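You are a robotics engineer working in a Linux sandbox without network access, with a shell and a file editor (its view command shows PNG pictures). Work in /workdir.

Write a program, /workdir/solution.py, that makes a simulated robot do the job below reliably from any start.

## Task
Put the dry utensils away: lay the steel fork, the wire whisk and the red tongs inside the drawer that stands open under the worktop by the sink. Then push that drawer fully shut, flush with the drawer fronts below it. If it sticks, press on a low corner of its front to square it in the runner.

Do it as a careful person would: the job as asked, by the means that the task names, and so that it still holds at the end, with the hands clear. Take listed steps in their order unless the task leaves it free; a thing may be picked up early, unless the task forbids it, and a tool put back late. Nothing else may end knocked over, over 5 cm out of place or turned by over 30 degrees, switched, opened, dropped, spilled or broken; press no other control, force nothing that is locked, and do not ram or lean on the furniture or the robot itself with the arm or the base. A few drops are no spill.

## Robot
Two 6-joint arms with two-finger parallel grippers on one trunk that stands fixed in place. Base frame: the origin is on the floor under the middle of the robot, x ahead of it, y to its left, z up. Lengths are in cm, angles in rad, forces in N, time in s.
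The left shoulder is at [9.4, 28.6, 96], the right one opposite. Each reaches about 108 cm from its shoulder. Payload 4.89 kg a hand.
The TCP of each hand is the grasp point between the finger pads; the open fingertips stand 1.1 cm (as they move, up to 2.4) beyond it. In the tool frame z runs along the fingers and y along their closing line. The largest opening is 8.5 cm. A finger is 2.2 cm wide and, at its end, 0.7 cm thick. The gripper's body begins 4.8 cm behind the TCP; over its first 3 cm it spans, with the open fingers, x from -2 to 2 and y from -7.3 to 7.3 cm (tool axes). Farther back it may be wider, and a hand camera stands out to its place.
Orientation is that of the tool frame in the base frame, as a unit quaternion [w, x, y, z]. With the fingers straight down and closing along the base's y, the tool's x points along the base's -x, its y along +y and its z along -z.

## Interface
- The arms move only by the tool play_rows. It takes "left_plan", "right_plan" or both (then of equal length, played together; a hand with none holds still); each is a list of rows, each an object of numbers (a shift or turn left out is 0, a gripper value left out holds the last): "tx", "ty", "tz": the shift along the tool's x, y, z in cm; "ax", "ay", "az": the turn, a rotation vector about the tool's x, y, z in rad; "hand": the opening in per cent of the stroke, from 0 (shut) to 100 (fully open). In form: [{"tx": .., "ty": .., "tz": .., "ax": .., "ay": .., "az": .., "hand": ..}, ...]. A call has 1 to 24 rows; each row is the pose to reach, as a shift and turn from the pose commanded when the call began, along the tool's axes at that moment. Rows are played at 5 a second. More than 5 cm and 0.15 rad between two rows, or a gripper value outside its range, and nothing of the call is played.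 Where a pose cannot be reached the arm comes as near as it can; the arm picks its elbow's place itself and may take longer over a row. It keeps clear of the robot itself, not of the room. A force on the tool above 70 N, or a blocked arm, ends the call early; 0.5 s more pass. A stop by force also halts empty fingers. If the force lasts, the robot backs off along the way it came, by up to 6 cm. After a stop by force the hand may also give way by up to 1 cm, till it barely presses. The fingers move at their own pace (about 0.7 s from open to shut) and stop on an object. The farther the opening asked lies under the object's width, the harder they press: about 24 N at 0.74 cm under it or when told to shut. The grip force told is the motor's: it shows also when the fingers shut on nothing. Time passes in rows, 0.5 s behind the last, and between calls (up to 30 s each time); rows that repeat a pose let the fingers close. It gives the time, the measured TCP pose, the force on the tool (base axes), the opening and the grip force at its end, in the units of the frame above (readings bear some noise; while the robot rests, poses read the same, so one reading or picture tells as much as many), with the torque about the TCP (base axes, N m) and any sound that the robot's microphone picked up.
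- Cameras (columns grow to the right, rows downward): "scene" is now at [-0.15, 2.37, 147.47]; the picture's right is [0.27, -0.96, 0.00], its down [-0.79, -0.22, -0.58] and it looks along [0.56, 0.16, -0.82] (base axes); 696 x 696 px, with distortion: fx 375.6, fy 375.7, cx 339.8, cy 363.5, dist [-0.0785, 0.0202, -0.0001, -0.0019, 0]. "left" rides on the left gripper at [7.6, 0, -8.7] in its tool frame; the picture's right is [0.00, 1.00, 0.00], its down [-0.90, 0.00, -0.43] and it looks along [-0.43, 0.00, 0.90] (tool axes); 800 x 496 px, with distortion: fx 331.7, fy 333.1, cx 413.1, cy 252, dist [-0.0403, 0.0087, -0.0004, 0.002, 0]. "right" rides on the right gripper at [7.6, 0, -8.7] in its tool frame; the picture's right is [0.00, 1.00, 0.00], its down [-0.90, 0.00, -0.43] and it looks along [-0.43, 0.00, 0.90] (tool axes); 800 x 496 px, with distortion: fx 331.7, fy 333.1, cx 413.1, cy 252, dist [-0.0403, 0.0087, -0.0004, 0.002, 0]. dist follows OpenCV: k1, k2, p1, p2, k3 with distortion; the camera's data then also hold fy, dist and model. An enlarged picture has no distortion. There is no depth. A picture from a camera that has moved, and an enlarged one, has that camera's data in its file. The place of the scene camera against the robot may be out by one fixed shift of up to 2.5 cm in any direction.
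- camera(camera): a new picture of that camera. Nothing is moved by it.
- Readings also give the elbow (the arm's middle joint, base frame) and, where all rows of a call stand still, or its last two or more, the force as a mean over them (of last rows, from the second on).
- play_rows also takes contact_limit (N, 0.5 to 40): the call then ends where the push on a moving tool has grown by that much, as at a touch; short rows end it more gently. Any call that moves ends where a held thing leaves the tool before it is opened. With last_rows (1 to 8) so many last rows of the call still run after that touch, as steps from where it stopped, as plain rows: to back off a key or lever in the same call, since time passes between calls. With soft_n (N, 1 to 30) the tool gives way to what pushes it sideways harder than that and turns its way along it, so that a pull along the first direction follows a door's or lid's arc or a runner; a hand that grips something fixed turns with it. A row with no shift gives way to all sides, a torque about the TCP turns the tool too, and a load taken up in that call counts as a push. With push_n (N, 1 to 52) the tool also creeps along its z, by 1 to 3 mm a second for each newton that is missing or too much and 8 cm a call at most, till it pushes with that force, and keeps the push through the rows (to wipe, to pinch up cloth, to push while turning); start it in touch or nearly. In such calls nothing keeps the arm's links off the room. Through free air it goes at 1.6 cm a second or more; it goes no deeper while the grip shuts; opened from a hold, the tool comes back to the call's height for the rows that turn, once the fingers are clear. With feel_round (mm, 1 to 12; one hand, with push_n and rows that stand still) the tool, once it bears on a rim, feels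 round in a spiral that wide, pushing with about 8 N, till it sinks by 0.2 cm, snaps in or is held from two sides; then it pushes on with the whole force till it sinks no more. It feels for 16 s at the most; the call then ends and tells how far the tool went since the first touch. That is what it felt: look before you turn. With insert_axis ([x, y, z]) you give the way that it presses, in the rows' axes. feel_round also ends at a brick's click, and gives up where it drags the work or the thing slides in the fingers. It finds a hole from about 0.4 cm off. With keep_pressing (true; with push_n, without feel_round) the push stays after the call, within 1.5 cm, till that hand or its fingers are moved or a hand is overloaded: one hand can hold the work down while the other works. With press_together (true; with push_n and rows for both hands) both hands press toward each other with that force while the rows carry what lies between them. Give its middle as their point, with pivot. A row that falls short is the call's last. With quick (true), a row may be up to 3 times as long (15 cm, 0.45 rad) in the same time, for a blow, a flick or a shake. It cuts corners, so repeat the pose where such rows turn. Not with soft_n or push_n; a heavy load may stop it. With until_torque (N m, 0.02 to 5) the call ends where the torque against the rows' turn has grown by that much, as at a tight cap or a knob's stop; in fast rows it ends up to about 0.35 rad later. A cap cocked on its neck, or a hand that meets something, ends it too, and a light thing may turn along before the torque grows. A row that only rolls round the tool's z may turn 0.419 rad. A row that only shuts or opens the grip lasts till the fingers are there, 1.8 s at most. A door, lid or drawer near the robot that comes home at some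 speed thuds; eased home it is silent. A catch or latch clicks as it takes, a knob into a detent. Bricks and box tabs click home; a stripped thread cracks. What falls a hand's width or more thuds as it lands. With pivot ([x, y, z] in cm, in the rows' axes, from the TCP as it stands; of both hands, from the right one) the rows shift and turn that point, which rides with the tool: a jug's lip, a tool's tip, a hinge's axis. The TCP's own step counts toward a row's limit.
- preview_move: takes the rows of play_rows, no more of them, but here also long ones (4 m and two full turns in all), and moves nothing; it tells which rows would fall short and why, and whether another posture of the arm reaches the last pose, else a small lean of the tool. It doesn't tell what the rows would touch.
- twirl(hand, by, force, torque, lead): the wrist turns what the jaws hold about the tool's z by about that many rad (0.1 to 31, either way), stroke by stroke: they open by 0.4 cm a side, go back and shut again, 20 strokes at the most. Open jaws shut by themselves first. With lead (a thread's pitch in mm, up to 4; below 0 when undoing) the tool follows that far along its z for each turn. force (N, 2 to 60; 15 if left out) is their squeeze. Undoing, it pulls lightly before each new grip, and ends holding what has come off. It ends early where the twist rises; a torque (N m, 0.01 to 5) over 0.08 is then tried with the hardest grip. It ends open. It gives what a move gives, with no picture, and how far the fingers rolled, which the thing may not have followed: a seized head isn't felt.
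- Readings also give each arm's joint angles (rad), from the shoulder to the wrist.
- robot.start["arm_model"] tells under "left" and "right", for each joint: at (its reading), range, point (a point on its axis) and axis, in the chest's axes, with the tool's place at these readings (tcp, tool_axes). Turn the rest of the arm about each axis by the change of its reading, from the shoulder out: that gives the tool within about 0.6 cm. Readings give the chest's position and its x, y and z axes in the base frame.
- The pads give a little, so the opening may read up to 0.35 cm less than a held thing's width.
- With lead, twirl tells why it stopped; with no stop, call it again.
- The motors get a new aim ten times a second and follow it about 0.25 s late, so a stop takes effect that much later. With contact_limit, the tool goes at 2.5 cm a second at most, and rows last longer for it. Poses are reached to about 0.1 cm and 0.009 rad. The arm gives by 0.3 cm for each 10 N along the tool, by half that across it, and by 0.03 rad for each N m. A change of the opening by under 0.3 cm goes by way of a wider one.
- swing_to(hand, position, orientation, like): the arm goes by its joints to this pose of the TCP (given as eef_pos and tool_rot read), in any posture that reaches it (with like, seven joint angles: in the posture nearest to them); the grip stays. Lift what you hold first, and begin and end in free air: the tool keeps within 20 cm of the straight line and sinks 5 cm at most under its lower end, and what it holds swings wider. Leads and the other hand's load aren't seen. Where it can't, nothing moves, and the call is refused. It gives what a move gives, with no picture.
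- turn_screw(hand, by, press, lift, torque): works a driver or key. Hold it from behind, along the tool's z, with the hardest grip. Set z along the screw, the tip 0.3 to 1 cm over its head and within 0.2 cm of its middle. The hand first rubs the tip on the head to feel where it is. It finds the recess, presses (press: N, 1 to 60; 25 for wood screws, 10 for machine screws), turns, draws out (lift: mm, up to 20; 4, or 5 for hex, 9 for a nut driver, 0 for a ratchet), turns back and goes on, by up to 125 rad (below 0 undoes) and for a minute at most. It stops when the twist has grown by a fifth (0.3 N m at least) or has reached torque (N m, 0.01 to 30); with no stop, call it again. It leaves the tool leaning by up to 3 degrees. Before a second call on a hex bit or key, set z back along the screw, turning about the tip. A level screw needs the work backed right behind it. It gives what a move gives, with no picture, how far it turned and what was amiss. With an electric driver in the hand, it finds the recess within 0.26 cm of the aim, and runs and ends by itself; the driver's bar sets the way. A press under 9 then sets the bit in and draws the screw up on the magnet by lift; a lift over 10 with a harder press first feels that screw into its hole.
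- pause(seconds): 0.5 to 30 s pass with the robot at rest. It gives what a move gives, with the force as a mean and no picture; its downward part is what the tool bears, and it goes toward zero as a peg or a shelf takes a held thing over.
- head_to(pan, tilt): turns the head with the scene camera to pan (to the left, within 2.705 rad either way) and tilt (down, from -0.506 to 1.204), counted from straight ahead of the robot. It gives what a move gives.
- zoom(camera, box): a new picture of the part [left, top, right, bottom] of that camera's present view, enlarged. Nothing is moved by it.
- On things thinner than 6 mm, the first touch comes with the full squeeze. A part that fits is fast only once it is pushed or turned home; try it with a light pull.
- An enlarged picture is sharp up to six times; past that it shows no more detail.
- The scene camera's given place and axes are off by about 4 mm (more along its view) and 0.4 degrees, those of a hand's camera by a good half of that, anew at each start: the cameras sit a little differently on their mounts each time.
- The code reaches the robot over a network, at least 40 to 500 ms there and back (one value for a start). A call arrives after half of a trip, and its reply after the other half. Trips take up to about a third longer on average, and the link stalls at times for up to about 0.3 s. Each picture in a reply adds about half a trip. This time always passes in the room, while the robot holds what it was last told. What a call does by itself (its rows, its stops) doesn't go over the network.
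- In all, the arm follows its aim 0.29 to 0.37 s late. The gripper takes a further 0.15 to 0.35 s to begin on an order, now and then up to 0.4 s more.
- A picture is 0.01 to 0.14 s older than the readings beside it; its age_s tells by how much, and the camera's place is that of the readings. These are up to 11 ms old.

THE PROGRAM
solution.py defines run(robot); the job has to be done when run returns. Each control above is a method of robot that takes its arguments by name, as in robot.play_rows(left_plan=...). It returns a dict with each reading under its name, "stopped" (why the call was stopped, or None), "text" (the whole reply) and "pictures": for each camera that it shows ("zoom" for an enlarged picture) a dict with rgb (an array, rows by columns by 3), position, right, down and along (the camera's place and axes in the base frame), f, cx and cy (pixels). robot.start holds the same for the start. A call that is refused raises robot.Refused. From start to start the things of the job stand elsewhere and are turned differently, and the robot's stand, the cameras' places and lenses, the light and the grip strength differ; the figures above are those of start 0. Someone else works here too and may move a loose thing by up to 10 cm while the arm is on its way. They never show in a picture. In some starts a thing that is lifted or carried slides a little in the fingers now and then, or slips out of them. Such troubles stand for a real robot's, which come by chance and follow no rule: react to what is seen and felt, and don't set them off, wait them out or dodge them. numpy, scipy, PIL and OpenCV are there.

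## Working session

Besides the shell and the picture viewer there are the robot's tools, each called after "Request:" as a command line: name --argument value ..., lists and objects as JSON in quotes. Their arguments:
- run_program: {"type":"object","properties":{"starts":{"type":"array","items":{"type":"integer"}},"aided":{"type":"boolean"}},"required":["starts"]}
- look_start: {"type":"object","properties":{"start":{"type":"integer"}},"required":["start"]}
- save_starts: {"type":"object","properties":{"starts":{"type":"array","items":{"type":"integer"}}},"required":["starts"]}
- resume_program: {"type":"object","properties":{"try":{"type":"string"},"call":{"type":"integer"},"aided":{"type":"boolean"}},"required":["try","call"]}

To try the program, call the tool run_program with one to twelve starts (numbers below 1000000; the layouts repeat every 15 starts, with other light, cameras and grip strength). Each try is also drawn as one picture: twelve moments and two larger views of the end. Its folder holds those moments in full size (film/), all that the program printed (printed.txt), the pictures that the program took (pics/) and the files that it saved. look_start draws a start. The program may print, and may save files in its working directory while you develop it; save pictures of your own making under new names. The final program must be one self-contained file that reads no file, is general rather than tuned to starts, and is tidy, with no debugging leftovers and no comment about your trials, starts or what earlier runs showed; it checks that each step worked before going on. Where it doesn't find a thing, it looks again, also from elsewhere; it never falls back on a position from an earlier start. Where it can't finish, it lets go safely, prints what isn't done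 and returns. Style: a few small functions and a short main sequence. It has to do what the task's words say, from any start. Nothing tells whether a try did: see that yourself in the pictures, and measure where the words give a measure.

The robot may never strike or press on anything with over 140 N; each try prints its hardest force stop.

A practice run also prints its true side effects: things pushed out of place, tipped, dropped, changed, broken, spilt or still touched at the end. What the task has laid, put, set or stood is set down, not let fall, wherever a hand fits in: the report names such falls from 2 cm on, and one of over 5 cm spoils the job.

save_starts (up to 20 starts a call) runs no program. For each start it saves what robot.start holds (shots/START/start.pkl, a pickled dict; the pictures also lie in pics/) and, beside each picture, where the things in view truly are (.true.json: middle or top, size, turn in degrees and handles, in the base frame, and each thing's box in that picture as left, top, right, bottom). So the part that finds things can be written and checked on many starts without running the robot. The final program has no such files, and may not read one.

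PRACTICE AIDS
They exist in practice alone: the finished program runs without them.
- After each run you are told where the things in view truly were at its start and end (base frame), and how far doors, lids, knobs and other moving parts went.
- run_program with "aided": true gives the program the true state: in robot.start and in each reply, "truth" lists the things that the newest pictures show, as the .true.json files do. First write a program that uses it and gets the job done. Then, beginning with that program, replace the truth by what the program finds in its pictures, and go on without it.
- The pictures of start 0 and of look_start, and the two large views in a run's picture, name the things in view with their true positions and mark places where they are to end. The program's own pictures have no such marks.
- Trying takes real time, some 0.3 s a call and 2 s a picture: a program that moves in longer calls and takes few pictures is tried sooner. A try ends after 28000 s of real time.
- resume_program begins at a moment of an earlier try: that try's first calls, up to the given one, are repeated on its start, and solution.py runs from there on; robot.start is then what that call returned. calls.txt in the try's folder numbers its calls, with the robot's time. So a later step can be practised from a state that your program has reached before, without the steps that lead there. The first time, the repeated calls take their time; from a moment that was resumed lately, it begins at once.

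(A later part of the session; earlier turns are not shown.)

```bash
cd /workdir; sed -n 400,740p dev/main.py
```

```text
    def in_sight(self, points, eye, but):
        """Which points on the worktop or in the drawer nothing known hides from the eye."""
        def at_height(z):
            return points + (eye - points) * (z - points[..., 2:]) / (eye[2] - points[..., 2:])
        if points[..., 2].min() > RIM:
            off_edge = abs(at_height(WORKTOP)[..., 1]) > 0.5       # the worktop's edge looks like a steel handle
            shown = (off_edge | (but is TONGS)) & (points[..., 0] < WORKTOP_END)
            for z in np.linspace(0, RACK_HEIGHT + 0.5, 4) if self.rack is not None else ():
                shown &= (abs(into_frame(self.rack, at_height(WORKTOP + z))) > [RACK_X + 0.5, RACK_Y + 0.5, 99]).any(-1)
        else:
            shown = ((at_height(WORKTOP)[..., 1] < 0) & (at_height(FRONT_TOP)[..., 1] > self.face + FRONT_THICK)
                     & (abs(at_height(RIM)[..., 0]) < INNER) & (abs(at_height(FLOOR)[..., 0]) < INNER - 1)
                     & (at_height(FLOOR)[..., 1] > self.face + 4))
        for thing, place in self.places.items():
            if thing is not but and TONGS not in (thing, but):
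                x, half, _ = np.transpose(thing.profile)
                local = into_frame(place, at_height(place[2] + 1.5))
                shown &= abs(local[..., 1]) > np.interp(local[..., 0], x, half + 0.7, left=-1, right=-1)
        return shown


class Arm:
    def __init__(self, world, side):
        self.world, self.side, self.inward = world, side, 1 if side == 'right' else -1
        self.mount = np.add(world.readings['chest position'], world.readings['arm_model'][side]['point'][0])
        self.camera, pose = Picture(world.readings['pictures'][side], world.base), self.pose()
        self.camera.eye = (self.camera.eye - pose[:3]) @ tool_axes(pose)     # from here on in the tool frame
        self.camera.axes = tool_axes(pose).T @ self.camera.axes

    @property
    def other(self):
        return next(arm for arm in self.world.arms if arm is not self)

    @property
    def opening(self):
        return self.world.readings[f'{self.side}_grip_width']

    def pose(self):
        readings, base = self.world.readings, self.world.base
        w, x, y, z = readings[f'{self.side}_tool_rot']
        axes = turn(base[3]) @ Rotation.from_quat([x, y, z, w]).as_matrix()
        return self.unwound(pose_from(from_frame(base, readings[f'{self.side}_eef_pos']), axes))

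    def joints(self, pose):
        """Where the arm's joints stand for poses of the hand; a strain above 0 is too near their limits."""
        axes, mount = tool_axes(pose), from_frame(self.world.base, self.mount)
        wrist = pose[..., :3] - HAND_LENGTH * axes[..., 2]
        x, y, _ = np.moveaxis(wrist - mount, -1, 0)
        bearing = np.arctan2(y, x) - self.inward * np.arcsin(np.minimum(WRIST_SIDE / np.hypot(x, y), 1))
        left = level(bearing + np.pi / 2)
        link = np.cross(axes[..., 2], left)
        forearm_end = wrist - WRIST_LINK * unit(link) - self.inward * WRIST_SIDE * left
        out, up = ((forearm_end - mount) * level(bearing)).sum(-1), forearm_end[..., 2] - mount[2]
        span = np.hypot(out, up)
        bend = np.arccos(np.minimum((span**2 + UPPER_ARM**2 - FOREARM**2) / (2 * span * UPPER_ARM), 1))
        rise = (np.arctan2(up, out) + bend)[..., None]
        elbow = mount + UPPER_ARM * (level(bearing) * np.cos(rise) + UP * np.sin(rise))
        twist = np.arctan2(-(link * axes[..., 1]).sum(-1), -(link * axes[..., 0]).sum(-1))
        strain = np.max([span + 0.8 - UPPER_ARM - FOREARM, 20 - span, 3 - out, 10 * (np.abs(twist) - 2.92),
                         10 * (0.4 - np.linalg.norm(link, axis=-1))], 0)
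        yaw = self.world.base[3] + wrap(bearing - self.world.base[3]) + twist
        return dict(mount=mount, elbow=elbow, forearm_end=forearm_end, wrist=wrist, link=unit(link),
                    inward=self.inward * left, yaw=yaw, span=span, strain=strain)

    def strain_now(self):
        return max(self.joints(self.pose())['strain'], 0)

    def unwound(self, pose):
        """The same pose, with its yaw counted within the wrist's range."""
        yaw = self.joints(pose)['yaw']
        return np.concatenate([pose[..., :5], (yaw + wrap(pose[..., 5] - yaw))[..., None]], -1)

    def balls(self, poses, in_hand):
        """Balls that cover the links, and the given balls of the tool frame, at each of the poses."""
        j = self.joints(poses)
        corner = j['forearm_end'] + WRIST_SIDE * j['inward']
        links = [(j['elbow'] + 14 * j['inward'], j['mount'] + 14 * j['inward'], 5, 7.0),
                 (j['elbow'], j['forearm_end'], 7, 5.5), (j['forearm_end'] - 2 * j['inward'], corner, 4, 5.0),
                 (corner - 2 * j['link'], j['wrist'], 3, 5.0)]
        hand = poses[:, None, :3] + in_hand[:, :3] @ tool_axes(poses).transpose(0, 2, 1)
        return np.hstack([with_radii(np.linspace(a, b, count, axis=1), radius) for a, b, count, radius in links]
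                         + [with_radii(hand, in_hand[:, 3])])

    def room(self, poses, in_hand, but=None, with_drawer=True, with_other=False, leeway=0.0):
        """The clearance of arm and hand at each of the poses; far below 0 where the strain exceeds the leeway."""
        world, able, room = self.world, self.joints(poses)['strain'] < leeway, np.full(len(poses), -99.0)
        if able.any():
            balls = self.balls(poses[able], in_hand)
            gaps = [gap_to_boxes(balls, world.furniture(with_drawer)), gap_to_boxes(balls, ROBOT_BODY, world.base) - 1]
            gaps += [gap_to_balls(balls, thing.balls(place)) + 0.5
                     for thing, place in world.places.items() if thing is not but and (with_drawer or place[2] > RIM)]
            if world.rack is not None:
                gaps.append(gap_to_boxes(balls, [[-RACK_X, RACK_X, -RACK_Y, RACK_Y, 0, RACK_HEIGHT]], world.rack))
            if with_other:
                other = self.other.balls(self.other.pose()[None], hand_balls(FULL_OPENING))[0]
                gaps.append(gap_to_balls(balls, other) - 3)
            room[able] = np.min(gaps, 0)
        return room

    def along(self, route, shift):
        """Poses on the straight lines between those of the route."""
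        route = self.unwound(np.array(route))
        return np.vstack([route[:1]] + [steps(a, b, shift, 0.06 * shift) for a, b in zip(route, route[1:])])

    def route_room(self, route, in_hand, **options):
        return self.room(self.along(route, 2.0), in_hand, **options)

    def go(self, goal, shift=4.0, **options):
        """Moves in a straight line, by that shift a row; gives the reason if it was stopped."""
        goal = self.unwound(goal)
        for _ in range(8):
            now = self.pose()
            poses, axes = steps(now, goal, shift, 0.03 * shift), tool_axes(now)
            moves = np.hstack([(poses[:, :3] - now[:3]) @ axes,
                               Rotation.from_matrix(axes.T @ tool_axes(poses)).as_rotvec()])
            rows = [dict(zip(('tx', 'ty', 'tz', 'ax', 'ay', 'az'), move.tolist())) for move in moves[:24]]
            stopped = self.world.call('play_rows', **{f'{self.side}_plan': rows}, **options)['stopped']
            if stopped or len(poses) <= 24:
                return stopped
        return 'it does not get there'

    def follow(self, *route, **options):
        for goal in route:
            stopped = self.go(goal, **options)
            if stopped or np.linalg.norm(self.pose()[:3] - goal[:3]) > 1.0:
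                raise Trouble(f'the {self.side} hand was held up: {stopped or "it fell short"}')

    def grip(self, opening):
        if abs(opening - self.opening) > 0.2:
            self.world.call('play_rows', **{f'{self.side}_plan': [{'hand': float(100 * opening / FULL_OPENING)}]})

    def route_to(self, goal):
        """Poses that lead the empty hand to the goal: straight, or raised and by a detour."""
        now, goal, routes, leeway = self.pose(), self.unwound(goal), [[goal]], self.strain_now() + 0.2
        for height in (108, 118, 130, 98):
            a, b = raised_to(now, height), raised_to(goal, height)
            detours = [np.array([x, y, height, 0, 0, (a[5] + b[5]) / 2]) for x in (-5, -25, -50) for y in (-5, -20)]
            routes += [[a, goal], [b, goal], [a, b, goal]] + [[a, detour, b, goal] for detour in detours]
        for margin, route in itertools.product((2.5, 1.0), routes):
            room = self.route_room([now] + route, hand_balls(self.opening), with_other=True, leeway=leeway)
            if room[-1] > 0 and room.min() > min(margin, room[0] - 0.5, room[-1] - 0.5):
                return route
        raise Trouble(f'there is no clear way for the {self.side} hand')

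    def make_way(self, poses):
        """Takes this hand up to where it is in the least way of the other, which is to go through the poses."""
        hand, now, base = hand_balls(FULL_OPENING), self.pose(), self.world.base
        bearings = base[3] + self.inward * np.radians(np.arange(-30, 61, 10))
        rests = np.array([[*(from_frame(base, self.mount) + reach * level(bearing))[:2], height, 0, 0, bearing]
                          for reach in (24, 32, 40) for height in (128, 144) for bearing in bearings])
        rests = rests[self.room(rests, hand) > 2]
        gap = np.min([gap_to_balls(self.balls(rests, hand), balls) for balls in self.other.balls(poses, hand)], 0)
        distance = np.linalg.norm(rests[:, :3] - now[:3], axis=1)
        best = np.argmax(np.minimum(gap, 14) - 0.03 * distance)
        if distance[best] > 3:
            self.follow(*self.route_to(rests[best]))

    def travel(self, goal, *later):
        """Goes to the goal, after the other hand has made way for that and for the later poses."""
        self.other.make_way(self.along([self.pose(), goal, *later], 6.0))
        self.follow(*self.route_to(goal))

    def picture(self, of=None):
        """A picture by the hand's camera, enlarged to show these points if any are given."""
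        pose = self.pose()
        if of is None:
            data = self.world.call('camera', camera=self.side)['pictures'][self.side]
        else:
            pixels = self.camera.pixels((of - pose[:3]) @ tool_axes(pose))
            box = np.clip([pixels.min(0) - 15, pixels.max(0) + 15], 0, self.camera.clear.shape[::-1])
            data = self.world.call('zoom', camera=self.side, box=box.astype(int).ravel().tolist())['pictures']['zoom']
        return Picture(data, self.world.base, pose[:3] + hand_outlines(self.opening) @ tool_axes(pose).T)


# ---------------------------------------------------------------- looking

def plan_view(arm, corners, viewpoint):
    """The cost and pose for a picture that shows all the corners, clear of the fingers."""
    middle, camera = corners.mean(0), arm.camera
    away = np.arctan2(*(middle - from_frame(arm.world.base, arm.mount))[1::-1])
    lean, swing, yaw, distance = np.array(list(itertools.product(
        np.radians(np.arange(-10, 61, 10)), (0, -0.7, 0.7), np.radians([90, 65, 115, 40, 0]), np.arange(34, 75, 5)))).T
    poses = np.column_stack([np.tile(middle, (len(lean), 1)),
                             -lean[:, None] * level(away + swing + np.pi / 2)[:, :2], yaw])
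    axes = tool_axes(poses)
    sight = axes @ camera.axes @ unit(np.array([0, -0.27, 1]))
    poses[:, :3] -= distance[:, None] * sight + axes @ camera.eye
    across, down = np.moveaxis(camera.pixels((corners - poses[:, None, :3]) @ axes) / camera.clear.shape[::-1], -1, 0)
    usable = ((abs(across - 0.5) < 0.46) & (down > 0.04) & (down < 0.58)).all(1) & (poses[:, 2] > WORKTOP + 18)
    usable[usable] = arm.room(poses[usable], hand_balls(FULL_OPENING)) > 3
    aside = np.linalg.norm(distance[:, None] * sight[:, :2] + viewpoint, axis=1)
    cost = np.where(usable, distance + aside + 0.1 * np.linalg.norm(poses[:, :3] - arm.pose()[:3], axis=1), np.inf)
    return cost.min(), arm, poses[cost.argmin()]


def look_over(world, area, viewpoints=VIEWPOINTS):
    """Pictures of the area from one viewpoint after another, each by the hand that is best placed for it."""
    corners = np.array([[x, y, area[4]] for x in area[:2] for y in area[2:4]], float)
    for viewpoint in viewpoints:
        views = sorted((plan_view(arm, corners, viewpoint) for arm in world.arms), key=lambda view: view[0])
        for _, arm, pose in (view for view in views if np.isfinite(view[0])):
            try:
                arm.travel(pose)
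                arm.grip(FULL_OPENING)
                yield arm.picture(of=corners)
                break
            except Trouble as trouble:
                print(f'Leaving out a view, because {trouble}.')


def fit_drawer(world, picture, area, headings, cell, needed):
    """Sets the kitchen frame by the drawer and the worktop's edge, if the picture shows both."""
    score, place = Layer(picture, RIM).match(drawer_pattern(), area, headings, cell)
    base = np.array([*into_frame(place, world.base[:3])[:2], 0, world.base[3] - place[3]])
    turned = Picture(picture.data, base)
    ys = np.arange(12, 46, 0.2)
    edge = Layer(turned, RIM).scores(worktop_edge_pattern(), np.array([0, 0.2]), ys, [0])[0, :, 0]
    found = min(score, edge.max()) > needed
    if found:
        world.face = -ys[edge.argmax()]
        world.base = base + [0, world.face, 0, 0]
    return found


def find_drawer(world):
    """Finds the drawer roughly with the head's camera, then exactly with a hand's."""
    for arm in world.arms:
        arm.go(raised_to(arm.pose(), 120))
    pan, tilt = world.readings['head pan, tilt']
    for aside, lower in ((0, 0), (-0.4, -0.15), (0.4, -0.15), (-0.8, 0), (0.8, 0)):
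        if aside:
            world.call('head_to', pan=pan + aside, tilt=tilt + lower)
        picture = Picture(world.call('camera', camera='scene')['pictures']['scene'], world.base)
        if fit_drawer(world, picture, (15, 110, -90, 90), (-2.8, -0.35), 1.2, FAIR_FIT):
            break
    else:
        raise Trouble('the open drawer was not found')
    face = world.face
    for picture in look_over(world, (-FRONT_HALF - 1, FRONT_HALF + 1, face - 4, 5, FRONT_TOP)):
        if fit_drawer(world, picture, (-6, 6, face - 6, face + 6), (-0.07, 0.08), 0.4, GOOD_FIT):
            return
    raise Trouble("the drawer was not found again by a hand's camera")


def find_rack(world):
    """Finds the dish rack, which hands must keep clear of and which hides things."""
    top = WORKTOP + RACK_HEIGHT - 0.3
    for picture in look_over(world, (-18, WORKTOP_END, 16, 56, top)):
        score, place = Layer(picture, top).match(rack_pattern(), (-15, 20, 25, 48), (-0.4, 0.4), 0.8)
        if score > GOOD_FIT:
            world.rack = np.array([*place[:2], WORKTOP, place[3]])
            return


def layer_for(world, picture, thing, z):
    return Layer(picture, z, thing is not TONGS, lambda points: world.in_sight(points, picture.eye, thing))


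def find_again(world, picture, thing):
    """Notes the utensil's place, if the picture shows it near its last one."""
    x, y, z, heading = last = world.places[thing]
    layer = layer_for(world, picture, thing, z)
    score, place = layer.match(layer.shown(PATTERNS[thing], last), (x - 12, x + 12, y - 12, y + 12),
                               (heading - 0.8, heading + 0.8))
    if score > FAIR_FIT:
        world.places[thing] = place
    return score > FAIR_FIT


def survey(world, wanted, drawer_first=False, viewpoints=VIEWPOINTS):
    """Looks over the worktop and the drawer, from one viewpoint after another, till these utensils are seen."""
    drawer = (-INNER, INNER, world.face + 3, 3, FLOOR)
    worktop = [(-18, 30, -2, 26, WORKTOP), (-54, -4, -2, 38, WORKTOP), (-38, 14, -2, 30, WORKTOP)]
    best = {thing: GOOD_FIT for thing in reversed(wanted)}      # the larger ones first: they hide the others
    world.places = {thing: place for thing, place in world.places.items() if thing not in wanted}
    for viewpoint in viewpoints:
        for area in [drawer] + worktop if drawer_first else worktop + [drawer]:
            for picture in look_over(world, area, [viewpoint]):
                for thing in reversed(UTENSILS):
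                    if area is drawer and thing not in wanted and in_drawer(world, thing):
                        find_again(world, picture, thing)
                for thing in [thing for thing in best if best[thing] < SURE_FIT]:
                    score, place = layer_for(world, picture, thing, area[4]).match(PATTERNS[thing], area)
                    score -= 0.05 * (area is drawer)            # shadows along its walls look like handles
                    if score > best[thing]:
                        best[thing], world.places[thing] = score, place
            if min(best.values()) > SURE_FIT:
                return
        if min(best.values()) > GOOD_FIT:
            return


def in_drawer(world, thing):
    return thing in world.places and world.places[thing][2] == FLOOR


# ---------------------------------------------------------------- planning a utensil's way

@dataclass
class Grasp:
    arm: Arm
    thing: Utensil
    place: np.ndarray   # where the utensil lay when the grasp was planned
    grip: float         # where along it the fingers take hold
    flip: float         # 0 or pi: the hand's yaw against the utensil's heading
    pitch: float        # the hand's lean along the utensil
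    roll: float         # and across it
    spare: float        # how much wider than needed the fingers open

    def __post_init__(self):
        width = 2 * self.thing.line([self.grip])[0, 1]
        self.shut, self.narrow = min(width, self.thing.squeezed), width + self.thing.play
        self.opening = self.narrow + self.spare

    def pose(self, places, upright=False):
        """The hand's pose on the utensil at these places, the shut fingertips just off the surface."""
        thing, heading = self.thing, places[..., 3]
        lean = (0 if upright else self.roll) * level(heading) + self.pitch * level(heading + np.pi / 2)
        pose = np.concatenate([places[..., :3] + self.grip * level(heading), lean[..., :2],
                               (heading + self.flip)[..., None]], -1)
        axes, height = tool_axes(pose), thing.line([self.grip])[0, 2]
        lift = 0.25 - (axes[..., 2, :] @ fingertips(self.shut).T).min(-1)
        return backed_off(pose + RAISE * height, ((lift - height) / -axes[..., 2, 2])[..., None])

    def awkwardness(self, failed):
        """Counts a leaning hand, a narrow or unbalanced hold, and likeness to grasps that failed at this place."""
        thing = self.thing
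        likeness = sum(0.6 * sum([self.arm is old.arm and self.flip == old.flip, self.grip == old.grip,
                                  self.spare == old.spare]) for old in failed if same_place(old.place, self.place))
        return (3 * abs(self.pitch) + thing.roll_cost * abs(self.roll) + 0.6 * abs(self.grip - thing.grips[0])
                + 0.36 * (not self.spare) + likeness)

    def load(self):
        """Balls in the tool frame for the hand with the utensil in it."""
        pose, balls = self.pose(np.zeros(4), upright=True), self.thing.balls(np.zeros(4))
        held = with_radii((balls[:, :3] - pose[:3]) @ tool_axes(pose), balls[:, 3])
        return np.vstack([hand_balls(self.shut), held])


def plan_laying(grasp):
```

```bash
cd /workdir; sed -n 740,1040p dev/main.py
```

```text
def plan_laying(grasp):
    """The cost of the best place in the drawer for laying the utensil down with this grasp, and that place."""
    arm, thing, world = grasp.arm, grasp.thing, grasp.arm.world
    places = np.array([[x, y, FLOOR, heading] for x in range(-16, 17, 2) for y in np.arange(-6, world.face + 7, -1.0)
                       for heading in np.radians(np.arange(0, 360, 45))])
    poses, open_hand = grasp.pose(places, upright=True), hand_balls(grasp.narrow)
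    room = np.full(len(places), 3.0)
    for other, place in world.places.items():
        if other is not thing:
            room = np.minimum(room, gap_to_balls(thing.balls(places), other.balls(place)) + 0.5)
    for height, in_hand in [(5, grasp.load()), (11, grasp.load()), (0, open_hand[2:]), (5, open_hand), (19, open_hand)]:
        left = room > 0.3
        if left.any():
            room[left] = np.minimum(room[left], arm.room(poses[left] + RAISE * height, in_hand, but=thing))
    turning = abs(arm.unwound(poses)[:, 5] - arm.unwound(grasp.pose(grasp.place))[5])
    off_spot = np.linalg.norm((places[:, :2] - thing.spot) * [1, 5], axis=1)
    cost = 0.15 * off_spot + 0.15 * turning + 3 / np.maximum(room, 0.1)
    cost[room <= 0.3] = np.inf
    return cost.min(), places[cost.argmin()]


def plan_carry(grasp, start, goal, leeway=0.0):
    """The clearance and poses of a low way over the worktop and the drawer, turning early if there is room."""
    arm, load, ways = grasp.arm, grasp.load(), []
    start, goal = arm.unwound(start), arm.unwound(goal)
    tight = 1.3 - arm.room(start[None] + RAISE * 5, load, but=grasp.thing, leeway=leeway)[0]    # where it lies already
    crossings = [(x, y) for y in (5, 0, -6) for x in (*np.clip(start[0], (-14, -22), 14), goal[0])]
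    for height, crossing, turned in itertools.product((5, 8, 12, 17), crossings, (1, 0.5, 0)):
        up, over = start + RAISE * height, raised_to(goal, start[2] + height)
        edge = np.array([*crossing, *(up + turned * (over - up))[2:]])
        route = [up, edge, over, goal + RAISE * 4] if start[2] > RIM else [up, over, goal + RAISE * 4]
        poses = arm.along(route, 2.0)
        allowance = np.interp(np.linalg.norm(poses[:, :2] - start[:2], axis=1), (0, 6), (np.clip(tight, 0, 3), 0))
        room = (arm.room(poses, load, but=grasp.thing, leeway=leeway) + allowance).min()
        ways.append((min(room, 1.2) - 0.03 * height, room, route))
        if room > 1.2:
            break
    return max(ways, key=lambda way: way[0])[1:]


def plan_grasp(world, thing, failed):
    """The best way to take the utensil that lets it be carried and laid too, and its place in the drawer."""
    place, best, layings = world.places[thing], (np.inf, None, None), {}
    pitches, rolls = (np.radians(np.union1d(leans, np.negative(leans)))
                      for leans in ((0, 12, 25, 38, 50), (0, 6, 12, 18, 25, 35, 45)))
    grasps = [Grasp(arm, thing, place, *choice) for arm in world.arms
              for choice in itertools.product(thing.grips, (0, np.pi), pitches, rolls, (1.2, 0))]
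    for cost, grasp in sorted(((grasp.awkwardness(failed), grasp) for grasp in grasps), key=lambda pair: pair[0]):
        if cost + 1.5 > best[0]:
            break
        arm, pose = grasp.arm, grasp.pose(place)
        poses = np.array([backed_off(pose, by) for by in (0.3, 4, 9, 13)] + [pose + RAISE * 6])
        room = arm.room(poses, np.vstack([hand_balls(grasp.opening), hand_balls(grasp.shut)[:2]]), but=thing).min()
        if room < 0.2:
            continue
        key = (arm, grasp.grip, grasp.flip, grasp.pitch)
        if key not in layings:
            layings[key] = plan_laying(grasp)
        laying_cost, goal = layings[key]
        stretch, way = max(arm.joints(poses)['span'].max() - 78, 0), arm.unwound(pose) - arm.pose()
        cost += laying_cost + 0.5 / min(room, 1.2) + 0.3 * stretch + 0.01 * np.linalg.norm(way * [1, 1, 1, 0, 0, 10])
        if cost < best[0] and plan_carry(grasp, pose, grasp.pose(goal, upright=True))[0] > 0.6:
            best = (cost, grasp, goal)
    if best[1] is None:
        raise Trouble(f'no hand can take the {thing.name} from where it lies to the drawer')
    return best[1:]


# ---------------------------------------------------------------- putting a utensil away

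def lies_still(grasp):
    """Looks once more: does the utensil lie where the hand expects it?"""
    world, thing = grasp.arm.world, grasp.thing
    expected = world.places[thing]
    if not find_again(world, grasp.arm.picture(), thing):
        raise Trouble(f'the {thing.name} is not seen where it lay')
    return same_place(expected, world.places[thing])


def line_up(grasp, goal):
    """Brings the hand close over the utensil; tells whether that stayed where it was meanwhile."""
    arm, thing = grasp.arm, grasp.thing
    pose = grasp.pose(grasp.place)
    arm.travel(backed_off(pose, 13), pose, *plan_carry(grasp, pose, grasp.pose(goal, upright=True))[1])
    arm.grip(FULL_OPENING)
    if not lies_still(grasp):
        return False
    arm.grip(grasp.opening)
    arm.follow(backed_off(grasp.pose(arm.world.places[thing]), 5))
    if not lies_still(grasp):
        arm.follow(backed_off(arm.pose(), 8))
        return False
    return True


def take(grasp):
    """Feels for the surface beside the utensil and shuts the fingers on it."""
    arm, thing = grasp.arm, grasp.thing
    place = arm.world.places[thing]
    pose = grasp.pose(place)
    arm.follow(backed_off(pose, 3.5))
    touched = arm.go(backed_off(pose, -1.6), shift=0.5, contact_limit=4)
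    now = arm.pose()
    tips_height = now[2] + (fingertips(grasp.opening) @ tool_axes(now)[2]).min() - place[2]
    if tips_height > 0.8:
        raise Trouble(f'a finger met something beside the {thing.name}')
    pose = pose + RAISE * (max(tips_height, -0.5) if touched else 0)
    if pose[2] < now[2] + 0.15:
        arm.follow(now + RAISE * 0.15)
        arm.grip(grasp.narrow - 0.3)
    arm.follow(pose)
    if not lies_still(grasp):
        raise Trouble(f'the {thing.name} has moved between the fingers')
    arm.grip(0)
    if arm.opening < EMPTY_GRIP:
        raise Trouble(f'the fingers missed the {thing.name}')


def set_down(grasp, pose):
    """Lowers the utensil till it rests; lets it go if it has come down to about this pose."""
    arm = grasp.arm
    for limit in (5, 6):
        arm.go(pose - RAISE, shift=0.5, contact_limit=limit)
        if arm.pose()[2] < pose[2] + 0.6:
            break
    if arm.opening < EMPTY_GRIP or arm.pose()[2] > pose[2] + 2:
        raise Trouble(f'the {grasp.thing.name} did not come down in the hand')
    arm.follow(arm.pose() + RAISE * 0.1)
    arm.grip(grasp.narrow)


def lay(grasp, goal):
    """Carries the utensil to its place in the drawer; if it cannot be laid there, takes it back."""
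    arm, start, pose = grasp.arm, grasp.arm.pose(), grasp.pose(goal, upright=True)
    route, done = plan_carry(grasp, start, pose, arm.strain_now() + 0.8)[1], []
    try:
        for point in route:
            done.append(arm.pose())
            arm.follow(point, shift=2.5, **({'contact_limit': 8} if point is route[-1] else {}))
            if arm.opening < EMPTY_GRIP:
                raise Trouble(f'the {grasp.thing.name} slipped out')
        set_down(grasp, pose)
    except Trouble:
        arm.grip(0)
        if arm.opening > EMPTY_GRIP:
            arm.follow(*done[:0:-1], start + RAISE * 3, shift=2.5)
            set_down(grasp, start)
        raise
    arm.world.places[grasp.thing] = goal
    arm.follow(pose + RAISE * 19)
    arm.grip(FULL_OPENING)


def clear_hands(world):
    """Lowers whatever a hand still holds till it rests, lets it go, and lifts the hands."""
    for arm in world.arms:
        if EMPTY_GRIP < arm.opening and world.readings[f'{arm.side}_gripper_force'] > 4:
            arm.go(arm.pose() - RAISE * (arm.pose()[2] - FLOOR), shift=0.5, contact_limit=5)
            arm.grip(arm.opening + 3)
        arm.grip(max(arm.opening, 3))
        if arm.pose()[2] < WORKTOP + 10:
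            arm.go(raised_to(arm.pose(), WORKTOP + 12))


def put_away(world, thing):
    """Lays the utensil in the drawer and sees that it lies there; after a mishap, looks for it and tries again."""
    failed, laid = [], None
    for _ in range(10):
        if thing not in world.places:
            return
        try:
            grasp, goal = plan_grasp(world, thing, failed)
        except Trouble as trouble:
            if not in_drawer(world, thing):
                del world.places[thing]     # it must not bar the way to a utensil that it lies on
            return print(f'Leaving it for now, because {trouble}.')
        try:
            if not line_up(grasp, goal):
                continue
            take(grasp)
            laid = None
            lay(grasp, goal)
            laid = goal
            if find_again(world, grasp.arm.picture(), thing):
                return
        except Trouble as trouble:
            print(f'Looking again, because {trouble}.')
            failed.append(grasp)
            clear_hands(world)
        survey(world, [thing], laid is not None, np.roll(VIEWPOINTS, len(failed) // 3, 0))
        if laid is not None and thing not in world.places:
            print(f'The {thing.name} is not seen clearly, but it was felt to come down in the drawer.')
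            world.places[thing] = laid
        if laid is not None and in_drawer(world, thing):
            return


# ---------------------------------------------------------------- shutting the drawer

def push_pose(x, y, z, lean, swing, yaw):
    """The pose in which the shut fingertips, leaning toward the cupboard, touch a front at y."""
    pose = np.array([x, y, z, *(lean * level(np.array(swing)))[:2], yaw + swing])
    tips = fingertips(0) @ tool_axes(pose).T
    pose[:3] -= [tips[:, 0].mean(), tips[:, 1].max(), tips[:, 2].mean()]
    return pose


def tips_at(arm):
    pose = arm.pose()
    return pose[1] + (fingertips(0) @ tool_axes(pose)[1]).max()


def plan_pushes(world, spots):
    """Arms and their poses, the best first, to push the drawer home at a spot (x, z) and feel the front below."""
    options, hand = [], hand_balls(0)
    ys = (world.face - 2, max(world.face - 1, -10), max(world.face - 1, OVERHANG - 1.5), OVERHANG)
    for arm, (rank, (x, z)), first, last, swing, yaw in itertools.product(
            world.arms, enumerate(spots), (0.3, 0.15, 0.8), (0.8, 1.05), (0, -0.45, 0.45, -0.9), (np.pi / 2, np.pi)):
        route = [push_pose(x, y, z, lean, swing, yaw) for y, lean in zip(ys, (first, last, last, last))]
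        below = push_pose(x, OVERHANG, FRONT_LOW - 2.5, last, swing, yaw)
        way_back = [below - 2 * AHEAD, route[-1] - 2 * AHEAD, backed_off(route[-1], 12)]
        route = [backed_off(route[0], 10), *route, below]
        room = min(arm.route_room(route[:2], hand).min(),
                   arm.route_room(route[1:] + way_back, hand[4:], with_drawer=False).min())
        if room > 0.5:
            options.append((0.3 * rank + abs(swing) + last + 0.1 * yaw + 2 / min(room, 2), arm, route))
    return [option[1:] for option in sorted(options, key=lambda option: option[0])]


def get_ready_to_push(world, spots):
    for arm, route in plan_pushes(world, spots):
        with contextlib.suppress(Trouble):
            arm.travel(*route)
            arm.grip(0)
            return arm, route[1:]
    raise Trouble('no hand can push on that part of the drawer')


def touch(arm, pose):
    """Feels lightly for a front at about this pose; gives its y."""
    arm.follow(pose - 2 * AHEAD)
    arm.go(pose + 1.5 * AHEAD, shift=0.2, contact_limit=3)
    y = tips_at(arm)
    arm.follow(pose - 2 * AHEAD)
    return y


def push(world, spots, force):
    """Pushes the drawer till it stops; gives how far its front then stands proud of the one below."""
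    arm, (start, midway, nearly, home, below) = get_ready_to_push(world, spots)
    try:
        arm.follow(start, shift=2)
        for pose, shift in ((midway, 1), (nearly, 1), (home + 2 * AHEAD, 0.2)):
            if arm.go(pose, shift=shift, contact_limit=force):
                break
        world.face = min(tips_at(arm), OVERHANG)
        if world.face < OVERHANG - 1.2:
            return OVERHANG - world.face
        front, lower_front = touch(arm, home), touch(arm, below)
        arm.follow(home - 2 * AHEAD)
        return lower_front - front
    finally:
        arm.go(backed_off(arm.pose(), 10))


def shut_drawer(world):
    """Pushes beside the handle; if the drawer sticks, presses on its low corners in turn."""
    middle = [(x, z) for x in (-13, 13, -18, -23) for z in (80, 83)]
    left, right = ([(side * x, FRONT_LOW + z) for z in (2, 4) for x in (27, 24, 20)] for side in (-1, 1))
    for spots, force in ((middle, 20), (left, 30), (right, 30), (middle, 30), (left, 40), (right, 40), (middle, 40)):
        try:
            if push(world, spots, force) < 0.25:
                return True
        except Trouble as trouble:
            print(f'Trying another push, because {trouble}.')
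    return False


def run(robot):
    world, shut = World(robot), False
    try:
        find_drawer(world)
        find_rack(world)
        for viewpoints in (VIEWPOINTS, VIEWPOINTS[::-1]):
            left = [thing for thing in UTENSILS if not in_drawer(world, thing)]
            if left:
                survey(world, left, viewpoints=viewpoints)
            for thing in left:
                put_away(world, thing)
        if all(in_drawer(world, thing) for thing in UTENSILS):
            shut = shut_drawer(world)
    except Trouble as trouble:
        print(f'Stopped, because {trouble}.')
        clear_hands(world)
    for thing in UTENSILS:
        if not in_drawer(world, thing):
            print(f'Not done: the {thing.name} is not in the drawer.')
    print('The drawer is shut.' if shut else 'Not done: the drawer is not shut.')
```

```bash
cd /workdir/dev; for f in t26.py t28.py raw.py sim2.py t9.py t20.py ev3.py t21.py ev2.py; do echo "### $f"; cat $f; done
```

```text
### t26.py
from raw import *
w=sim2.world(3); w.places={}; true=np.array([*from_frame(w.base,np.array([86.6,-12.5,0]))[:2],91,np.radians(165)]); print(true); ims=[]
for n in (109,111,113,118,121,125,129,133,135,141,144,151,249,251,253,257,261,263,268,270,272):
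    P=Picture(load('023_start1008',n),w.base); L=layer_for(w,P,FORK,91)
    a=(true[0]-2,true[0]+2,true[1]-2,true[1]+2); h=(true[3]-.15,true[3]+.15)
    s,p=L.match(PATTERNS[FORK],a,h); s2,_=L.match(L.shown(PATTERNS[FORK],true),a,h); s3,_=Layer(P,91,True).match(PATTERNS[FORK],a,h)
    print(n,P.eye,'%.2f shown %.2f nomask %.2f'%(s,s2,s3),p)
    if n in (111,113,121,125,141,151): ims.append(draw(P,w,FORK,true,n))
util.sheet(ims,2,'/tmp/o.png')
### t28.py
from raw import *
import time
w=sim2.world(2); F=np.array([*from_frame(w.base,np.array([61.1,-2.9,0]))[:2],FLOOR,np.radians(45)]); W=np.array([*from_frame(w.base,np.array([76.2,-19.7,0]))[:2],FLOOR,np.radians(2)])
w.places[FORK]=F; w.places[WHISK]=W; print(F,W,w.places[TONGS])
P=Picture(load('023_start1007',106),w.base); print(find_again(w,P,WHISK),w.places[WHISK])
for W in (w.places[WHISK],W,[8,-14,FLOOR,0],[8,-13.5,FLOOR,0],[8,-14.5,FLOOR,0]):
    w.places[WHISK]=np.array(W); t=time.time()
    try: g,goal=plan_grasp(w,TONGS,[]); print(W,g.arm.side,g.grip,g.flip,g.pitch,g.roll,goal,time.time()-t)
    except Trouble as e: print(W,'NONE',time.time()-t)
### raw.py
import glob,json,util,sim2; from main import *
np.set_printoptions(suppress=True,linewidth=200,precision=2)
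def load(run,n):
    f=glob.glob(f'/workdir/runs/{run}/pics/%03d_*.png'%n)[-1]
    d={k:np.array(v) if isinstance(v,list) else v for k,v in json.load(open(f[:-3]+'json')).items()}; d['rgb']=cv2.imread(f)[...,::-1].copy()
    if d.get('dist') is None: d.pop('dist',None)
    return d
def draw(P,w,th,place,n):
    im=P.rgb.copy(); pts=from_frame(place,np.vstack(PATTERNS[th])[:,:3]); ok=w.in_sight(pts,P.eye,th)
    for q,o in zip(P.pixels(pts),ok): cv2.circle(im,(int(q[0]),int(q[1])),1,(0,255,0) if o else (255,0,255),-1)
    cv2.putText(im,str(n),(5,20),0,.7,(255,255,0),2); return im
### sim2.py
import sys,time,util,numpy as np
from main import *
np.set_printoptions(suppress=True,linewidth=200,precision=2)
class R: pass
def true_place(t,base):
    p=from_frame(base,np.array(t['centre'],float)); h=np.radians(t['yaw'])+base[3]
    if t['name']=='tongs': p=p-1.5*level(np.array(h+np.pi/2))
    return np.array([p[0],p[1],WORKTOP if p[2]>88 else FLOOR,wrap(h)])
def true_base(T):
    d=T['top sink drawer']; yaw=np.radians(T['top sink drawer inside']['yaw'])
    o=np.array([*d['handles'][0][:2],0])+level(np.array(yaw+np.pi/2))*(d['now']-.2)
    return np.array([*(turn(-yaw)@-o),-yaw])
def world(i):
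    r=R(); r.start=util.start(i); w=World(r); T=util.truth(i); w.base=true_base(T); w.face=-26.
    w.rack=np.array([8.1,36.4,91,0])
    for th in UTENSILS: w.places[th]=true_place(T[th.name],w.base)
    return w
### t9.py
from sim2 import *
from multiprocessing import Pool
def one(i):
    w=world(i); out='%2d '%i
    for th in UTENSILS:
        t=time.time()
        try:
            g,goal=plan_grasp(w,th,[]); p=g.pose(g.place); room,route=plan_carry(g,p,g.pose(goal,upright=True))
            out+='| %s %4.1f f%.0f p%3.0f r%3.0f o%.1f -> %s turn %4.0f h%2.0f %.1fs '%(g.arm.side[0],g.grip,g.flip,np.degrees(g.pitch),np.degrees(g.roll),g.opening,(goal[[0,1,3]]*[1,1,57.3]).round().astype(int),np.degrees(route[-1][5]-route[0][5]),route[0][2]-p[2],time.time()-t)
            w.places[th]=goal
        except Trouble as e: out+='| NONE '
    return out
with Pool(2) as p: print('\n'.join(p.map(one,range(15))))
### t20.py
# a utensil shifted by up to 10 cm: is there a plan?
from sim2 import *
from multiprocessing import Pool
GOAL={FORK:[-14,-12,FLOOR,2.356],WHISK:[8,-14,FLOOR,0]}
def one(k):
    r=np.random.default_rng(k); i=k%15; w=world(i); n=(k//15)%3; th=UTENSILS[n]
    for o in UTENSILS[:n]: w.places[o]=np.array(GOAL[o])
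    p0=w.places[th].copy()
    for _ in range(100):
        p=p0+[*(r.uniform(4,10)*level(np.array(r.uniform(0,6.3))))[:2],0,0]; b=th.balls(p)
        if p[1]>2.5 and b[:,1].min()>-2 and gap_to_boxes(b,[[-RACK_X,RACK_X,-RACK_Y,RACK_Y,0,13]],w.rack)>.3 and b[:,0].max()<31 and b[:,0].min()>-47 and gap_to_boxes(b,[[-41,-32,31,42,0,99]])>.3 and all(gap_to_balls(b,o.balls(q))>.3 for o,q in w.places.items() if o is not th): break
    w.places[th]=p; t=time.time()
    try: g,goal=plan_grasp(w,th,[]); bad=g.awkwardness([])
    except Trouble: return '%d %s %s NONE %.0fs'%(i,th.name,(p[[0,1,3]]*[1,1,57.3]).round(),time.time()-t)
    if bad>4: return '%d %s %s %s %.1f p%.0f r%.0f %.0fs'%(i,th.name,(p[[0,1,3]]*[1,1,57.3]).round(),g.arm.side,g.grip,g.pitch*57.3,g.roll*57.3,time.time()-t)
with Pool(2) as p: print('\n'.join(x for x in p.map(one,range(180),chunksize=1) if x))
### ev3.py
"""survey pictures of logged runs: score at the true place against the best score elsewhere"""
import sys,pickle,glob,os,importlib; import look,sim2,numpy as np,cv2
from multiprocessing import Pool
cv2.setNumThreads(1)
np.set_printoptions(suppress=True,linewidth=200,precision=2)
M=importlib.import_module(sys.argv[1]); globals().update({k:v for k,v in vars(M).items() if not k.startswith('__')})
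def items(run):
    out=[]
    for d in look.load(run)[2:]:
        if 'dist' in d['data'] and np.any(d['data']['dist']): continue
        if d['face'] is None or d['rack'] is None: continue
        P=Picture(d['data'],d['base'],d['pose'][:3]+hand_outlines(d['opening'])@tool_axes(d['pose']).T); H,W=P.clear.shape; best=None
        for a in [(-INNER,INNER,d['face']+3,3,FLOOR),(-18,30,-2,26,WORKTOP),(-54,-4,-2,38,WORKTOP),(-38,14,-2,30,WORKTOP)]:
            px=P.pixels(np.array([[x,y,a[4]] for x in a[:2] for y in a[2:4]],float)); e=abs((px.min(0)+px.max(0))/2-[W/2,H/2]).sum()+min(abs(np.ptp(px,axis=0)/[W,H]-.9))*300
            if best is None or e<best[0]: best=(e,a)
        a=best[1]; w=World.__new__(World); w.base,w.face,w.rack=d['base'],d['face'],d['rack']
        w.places={t:sim2.true_place(d['truth'][t.name],w.base) for t in UTENSILS if t.name in d['truth']}
        for th in UTENSILS:
            L=layer_for(w,P,th,a[4]); s,q=L.match(PATTERNS[th],a); pl=w.places.get(th); ok=False; ts=None; piled=False
            if pl is not None and pl[2]==a[4]:
                e=into_frame(pl,q[:3]); ok=abs(e[0])<3 and abs(e[1])<1.5 and abs(wrap(q[3]-pl[3]))<.25
                ends=from_frame(pl,th.line([th.profile[0][0],th.profile[-1][0]],0)); px=P.pixels(ends)
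                if (px>0).all() and (px<[W,H]).all() and a[0]<pl[0]<a[1] and a[2]<pl[1]<a[3]:
                    ts=s if ok else L.match(PATTERNS[th],(pl[0]-1.5,pl[0]+1.6,pl[1]-1.5,pl[1]+1.6),(pl[3]-.12,pl[3]+.13))[0]
                piled=any(gap_to_balls(th.balls(pl),o.balls(p))<0 for o,p in w.places.items() if o is not th)
                near=np.linalg.norm(e[:2])<6 and abs(wrap(q[3]-pl[3]))<.3
            else: near=False
            out.append(dict(run=run,n=d['n'],th=th.name,ts=ts,bad=None if ok or near else s,q=q,piled=piled,z=a[4]))
    return out
if __name__=='__main__':
    runs=[os.path.basename(os.path.dirname(f)) for g in sys.argv[2:] for f in sorted(glob.glob('/workdir/runs/'+g+'/data.pkl'))]
    with Pool(2) as p: R=sum(p.map(items,runs,chunksize=1),[])
    pickle.dump(R,open('R3_%s.pkl'%sys.argv[1],'wb'))
    for th in ("fork","whisk","tongs"):
        q=[r for r in R if r['th']==th]
        t=[r['ts'] for r in q if r['ts'] and not r['piled']]; b=sorted([r for r in q if r['bad']],key=lambda r:-r['bad'])
        print(th,'true',len(t),np.percentile(t,[0,5,25,50]),'bad',len(b),np.percentile([r['bad'] for r in b],[50,90,100]))
        print('  piled',' '.join('%s:%d %.2f'%(r['run'][-3:],r['n'],r['ts']) for r in q if r['ts'] and r['piled']))
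        print('  worst',' '.join('%s:%d %.2f %s'%(r['run'][:3]+r['run'][-3:],r['n'],r['bad'],(r['q'][[0,1,3]]*[1,1,57.3]).round().astype(int)) for r in b[:6]))
### t21.py
import pickle,numpy as np,sys
np.set_printoptions(suppress=True,linewidth=200,precision=2)
R=pickle.load(open('R3_%s.pkl'%sys.argv[1],'rb'))
for th in ('fork','whisk','tongs'):
    for z in (91,76.8):
        q=[r for r in R if r['th']==th and r['z']==z]
        t=sorted([r for r in q if r['ts']],key=lambda r:r['ts']); b=sorted([r for r in q if r['bad']],key=lambda r:-r['bad'])
        print(th,z,'true',len(t),' '.join('%s:%d %.2f'%(r['run'][:3]+r['run'][-3:],r['n'],r['ts']) for r in t[:5]),'| bad',len(b),' '.join('%s:%d %.2f %s'%(r['run'][:3]+r['run'][-3:],r['n'],r['bad'],(r['q'][[0,1,3]]*[1,1,57.3]).round().astype(int)) for r in b[:4]))
### ev2.py
import sys,pickle,glob,collections,os; import main; from main import *; import data,look,sim2
from multiprocessing import Pool
cv2.setNumThreads(1)
np.set_printoptions(suppress=True,linewidth=200,precision=2)
CAM=np.array([[0,1,0],[-.903,0,-.43],[-.43,0,.903]]).T
def old_items():
    for f,tag in pickle.load(open('idx.pkl','rb')):
        if tag.split()[0] in ('hover13','hover5','laid'): yield f,tag
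def old(f):
    p=data.load(f); base=np.array(p['base']); P=Picture(p,base); A=P.axes@CAM.T; tcp=P.eye-A@[7.6,0,-8.7]
    return dict(data=p,base=base,face=-26.,rack=np.array([8.1,36.4,91,0]),truth=p['all'],pose=pose_from(tcp,A),opening=p['width'],places={})
def score(d,th,tag,key):
    w=look.wld(d); P=look.pic(d)
    w.places={t:sim2.true_place(d['truth'][t.name],w.base) for t in UTENSILS if t.name in d['truth']}
    if th not in w.places: return None
    pl=w.places[th]; x,y,z,h=pl
    L=Layer(P,z,th is not TONGS,lambda p:w.in_sight(p,P.eye,th)); pat=L.shown(PATTERNS[th],pl)
    s,q=L.match(pat,(x-12,x+12,y-12,y+12),(h-.8,h+.8))
    xs,ys,hs=np.arange(x-12,x+12,.4),np.arange(y-12,y+12,.4),np.arange(h-.8,h+.8,.06)
    S=L.scores(pat,xs,ys,hs); H,Y,X=np.meshgrid(hs,ys,xs,indexing='ij'); loc=into_frame(pl,np.stack([X,Y,X*0+z],-1))
    far=(abs(loc[...,0])>3)|(abs(loc[...,1])>1.5)|(abs(H-h)>.25)
    return dict(tag=tag,th=th.name,key=key,s=s,bad=S[far].max(),n=len(pat),err=np.array([*into_frame(pl,q[:3])[:2],np.degrees(wrap(q[3]-h))]))
def one(a):
    f,tag=a; th={t.name:t for t in UTENSILS}[tag.split()[1]]
    return [score(old(f),th,tag.split()[0],f)]
def new(run):
    out=[]
    for d in look.load(run):
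        if 'dist' not in d['data'] or not d['truth']: continue
        for th in UTENSILS:
            if th.name not in d['truth']: continue
            pl=sim2.true_place(d['truth'][th.name],d['base']); v=pl[:3]+th.grips[0]*level(pl[3])-d['pose'][:3]
            A=tool_axes(d['pose']); t=v@A
            if np.hypot(*t[:2])<3.5: out.append(score(d,th,'laid' if pl[2]<80 else 'hover13' if t[2]>12 else 'hover5' if t[2]>5 else 'grasp',(run,d['n'])))
    return out
def report(R):
    for th in ('fork','whisk','tongs'):
        for tag in ('hover13','hover5','grasp','laid'):
            q=[x for x in R if x and x['th']==th and x['tag']==tag]
            if not q: continue
            e=np.array([x['err'] for x in q])
            print(th,tag,len(q),'s',np.percentile([x['s'] for x in q],[0,10,50]),'bad',np.percentile([x['bad'] for x in q],[50,90,100]),'parts',sorted({x['n'] for x in q}),'errmax',abs(e).max(0),'mean',e.mean(0))
if __name__=='__main__':
    runs=[os.path.basename(os.path.dirname(f)) for f in sorted(glob.glob('/workdir/runs/'+sys.argv[1]+'/data.pkl'))]
    with Pool(2) as pool: R=sum((pool.map(one,list(old_items())) if len(sys.argv)>2 else [])+pool.map(new,runs),[])
    pickle.dump(R,open('R2.pkl','wb')); report(R)
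```

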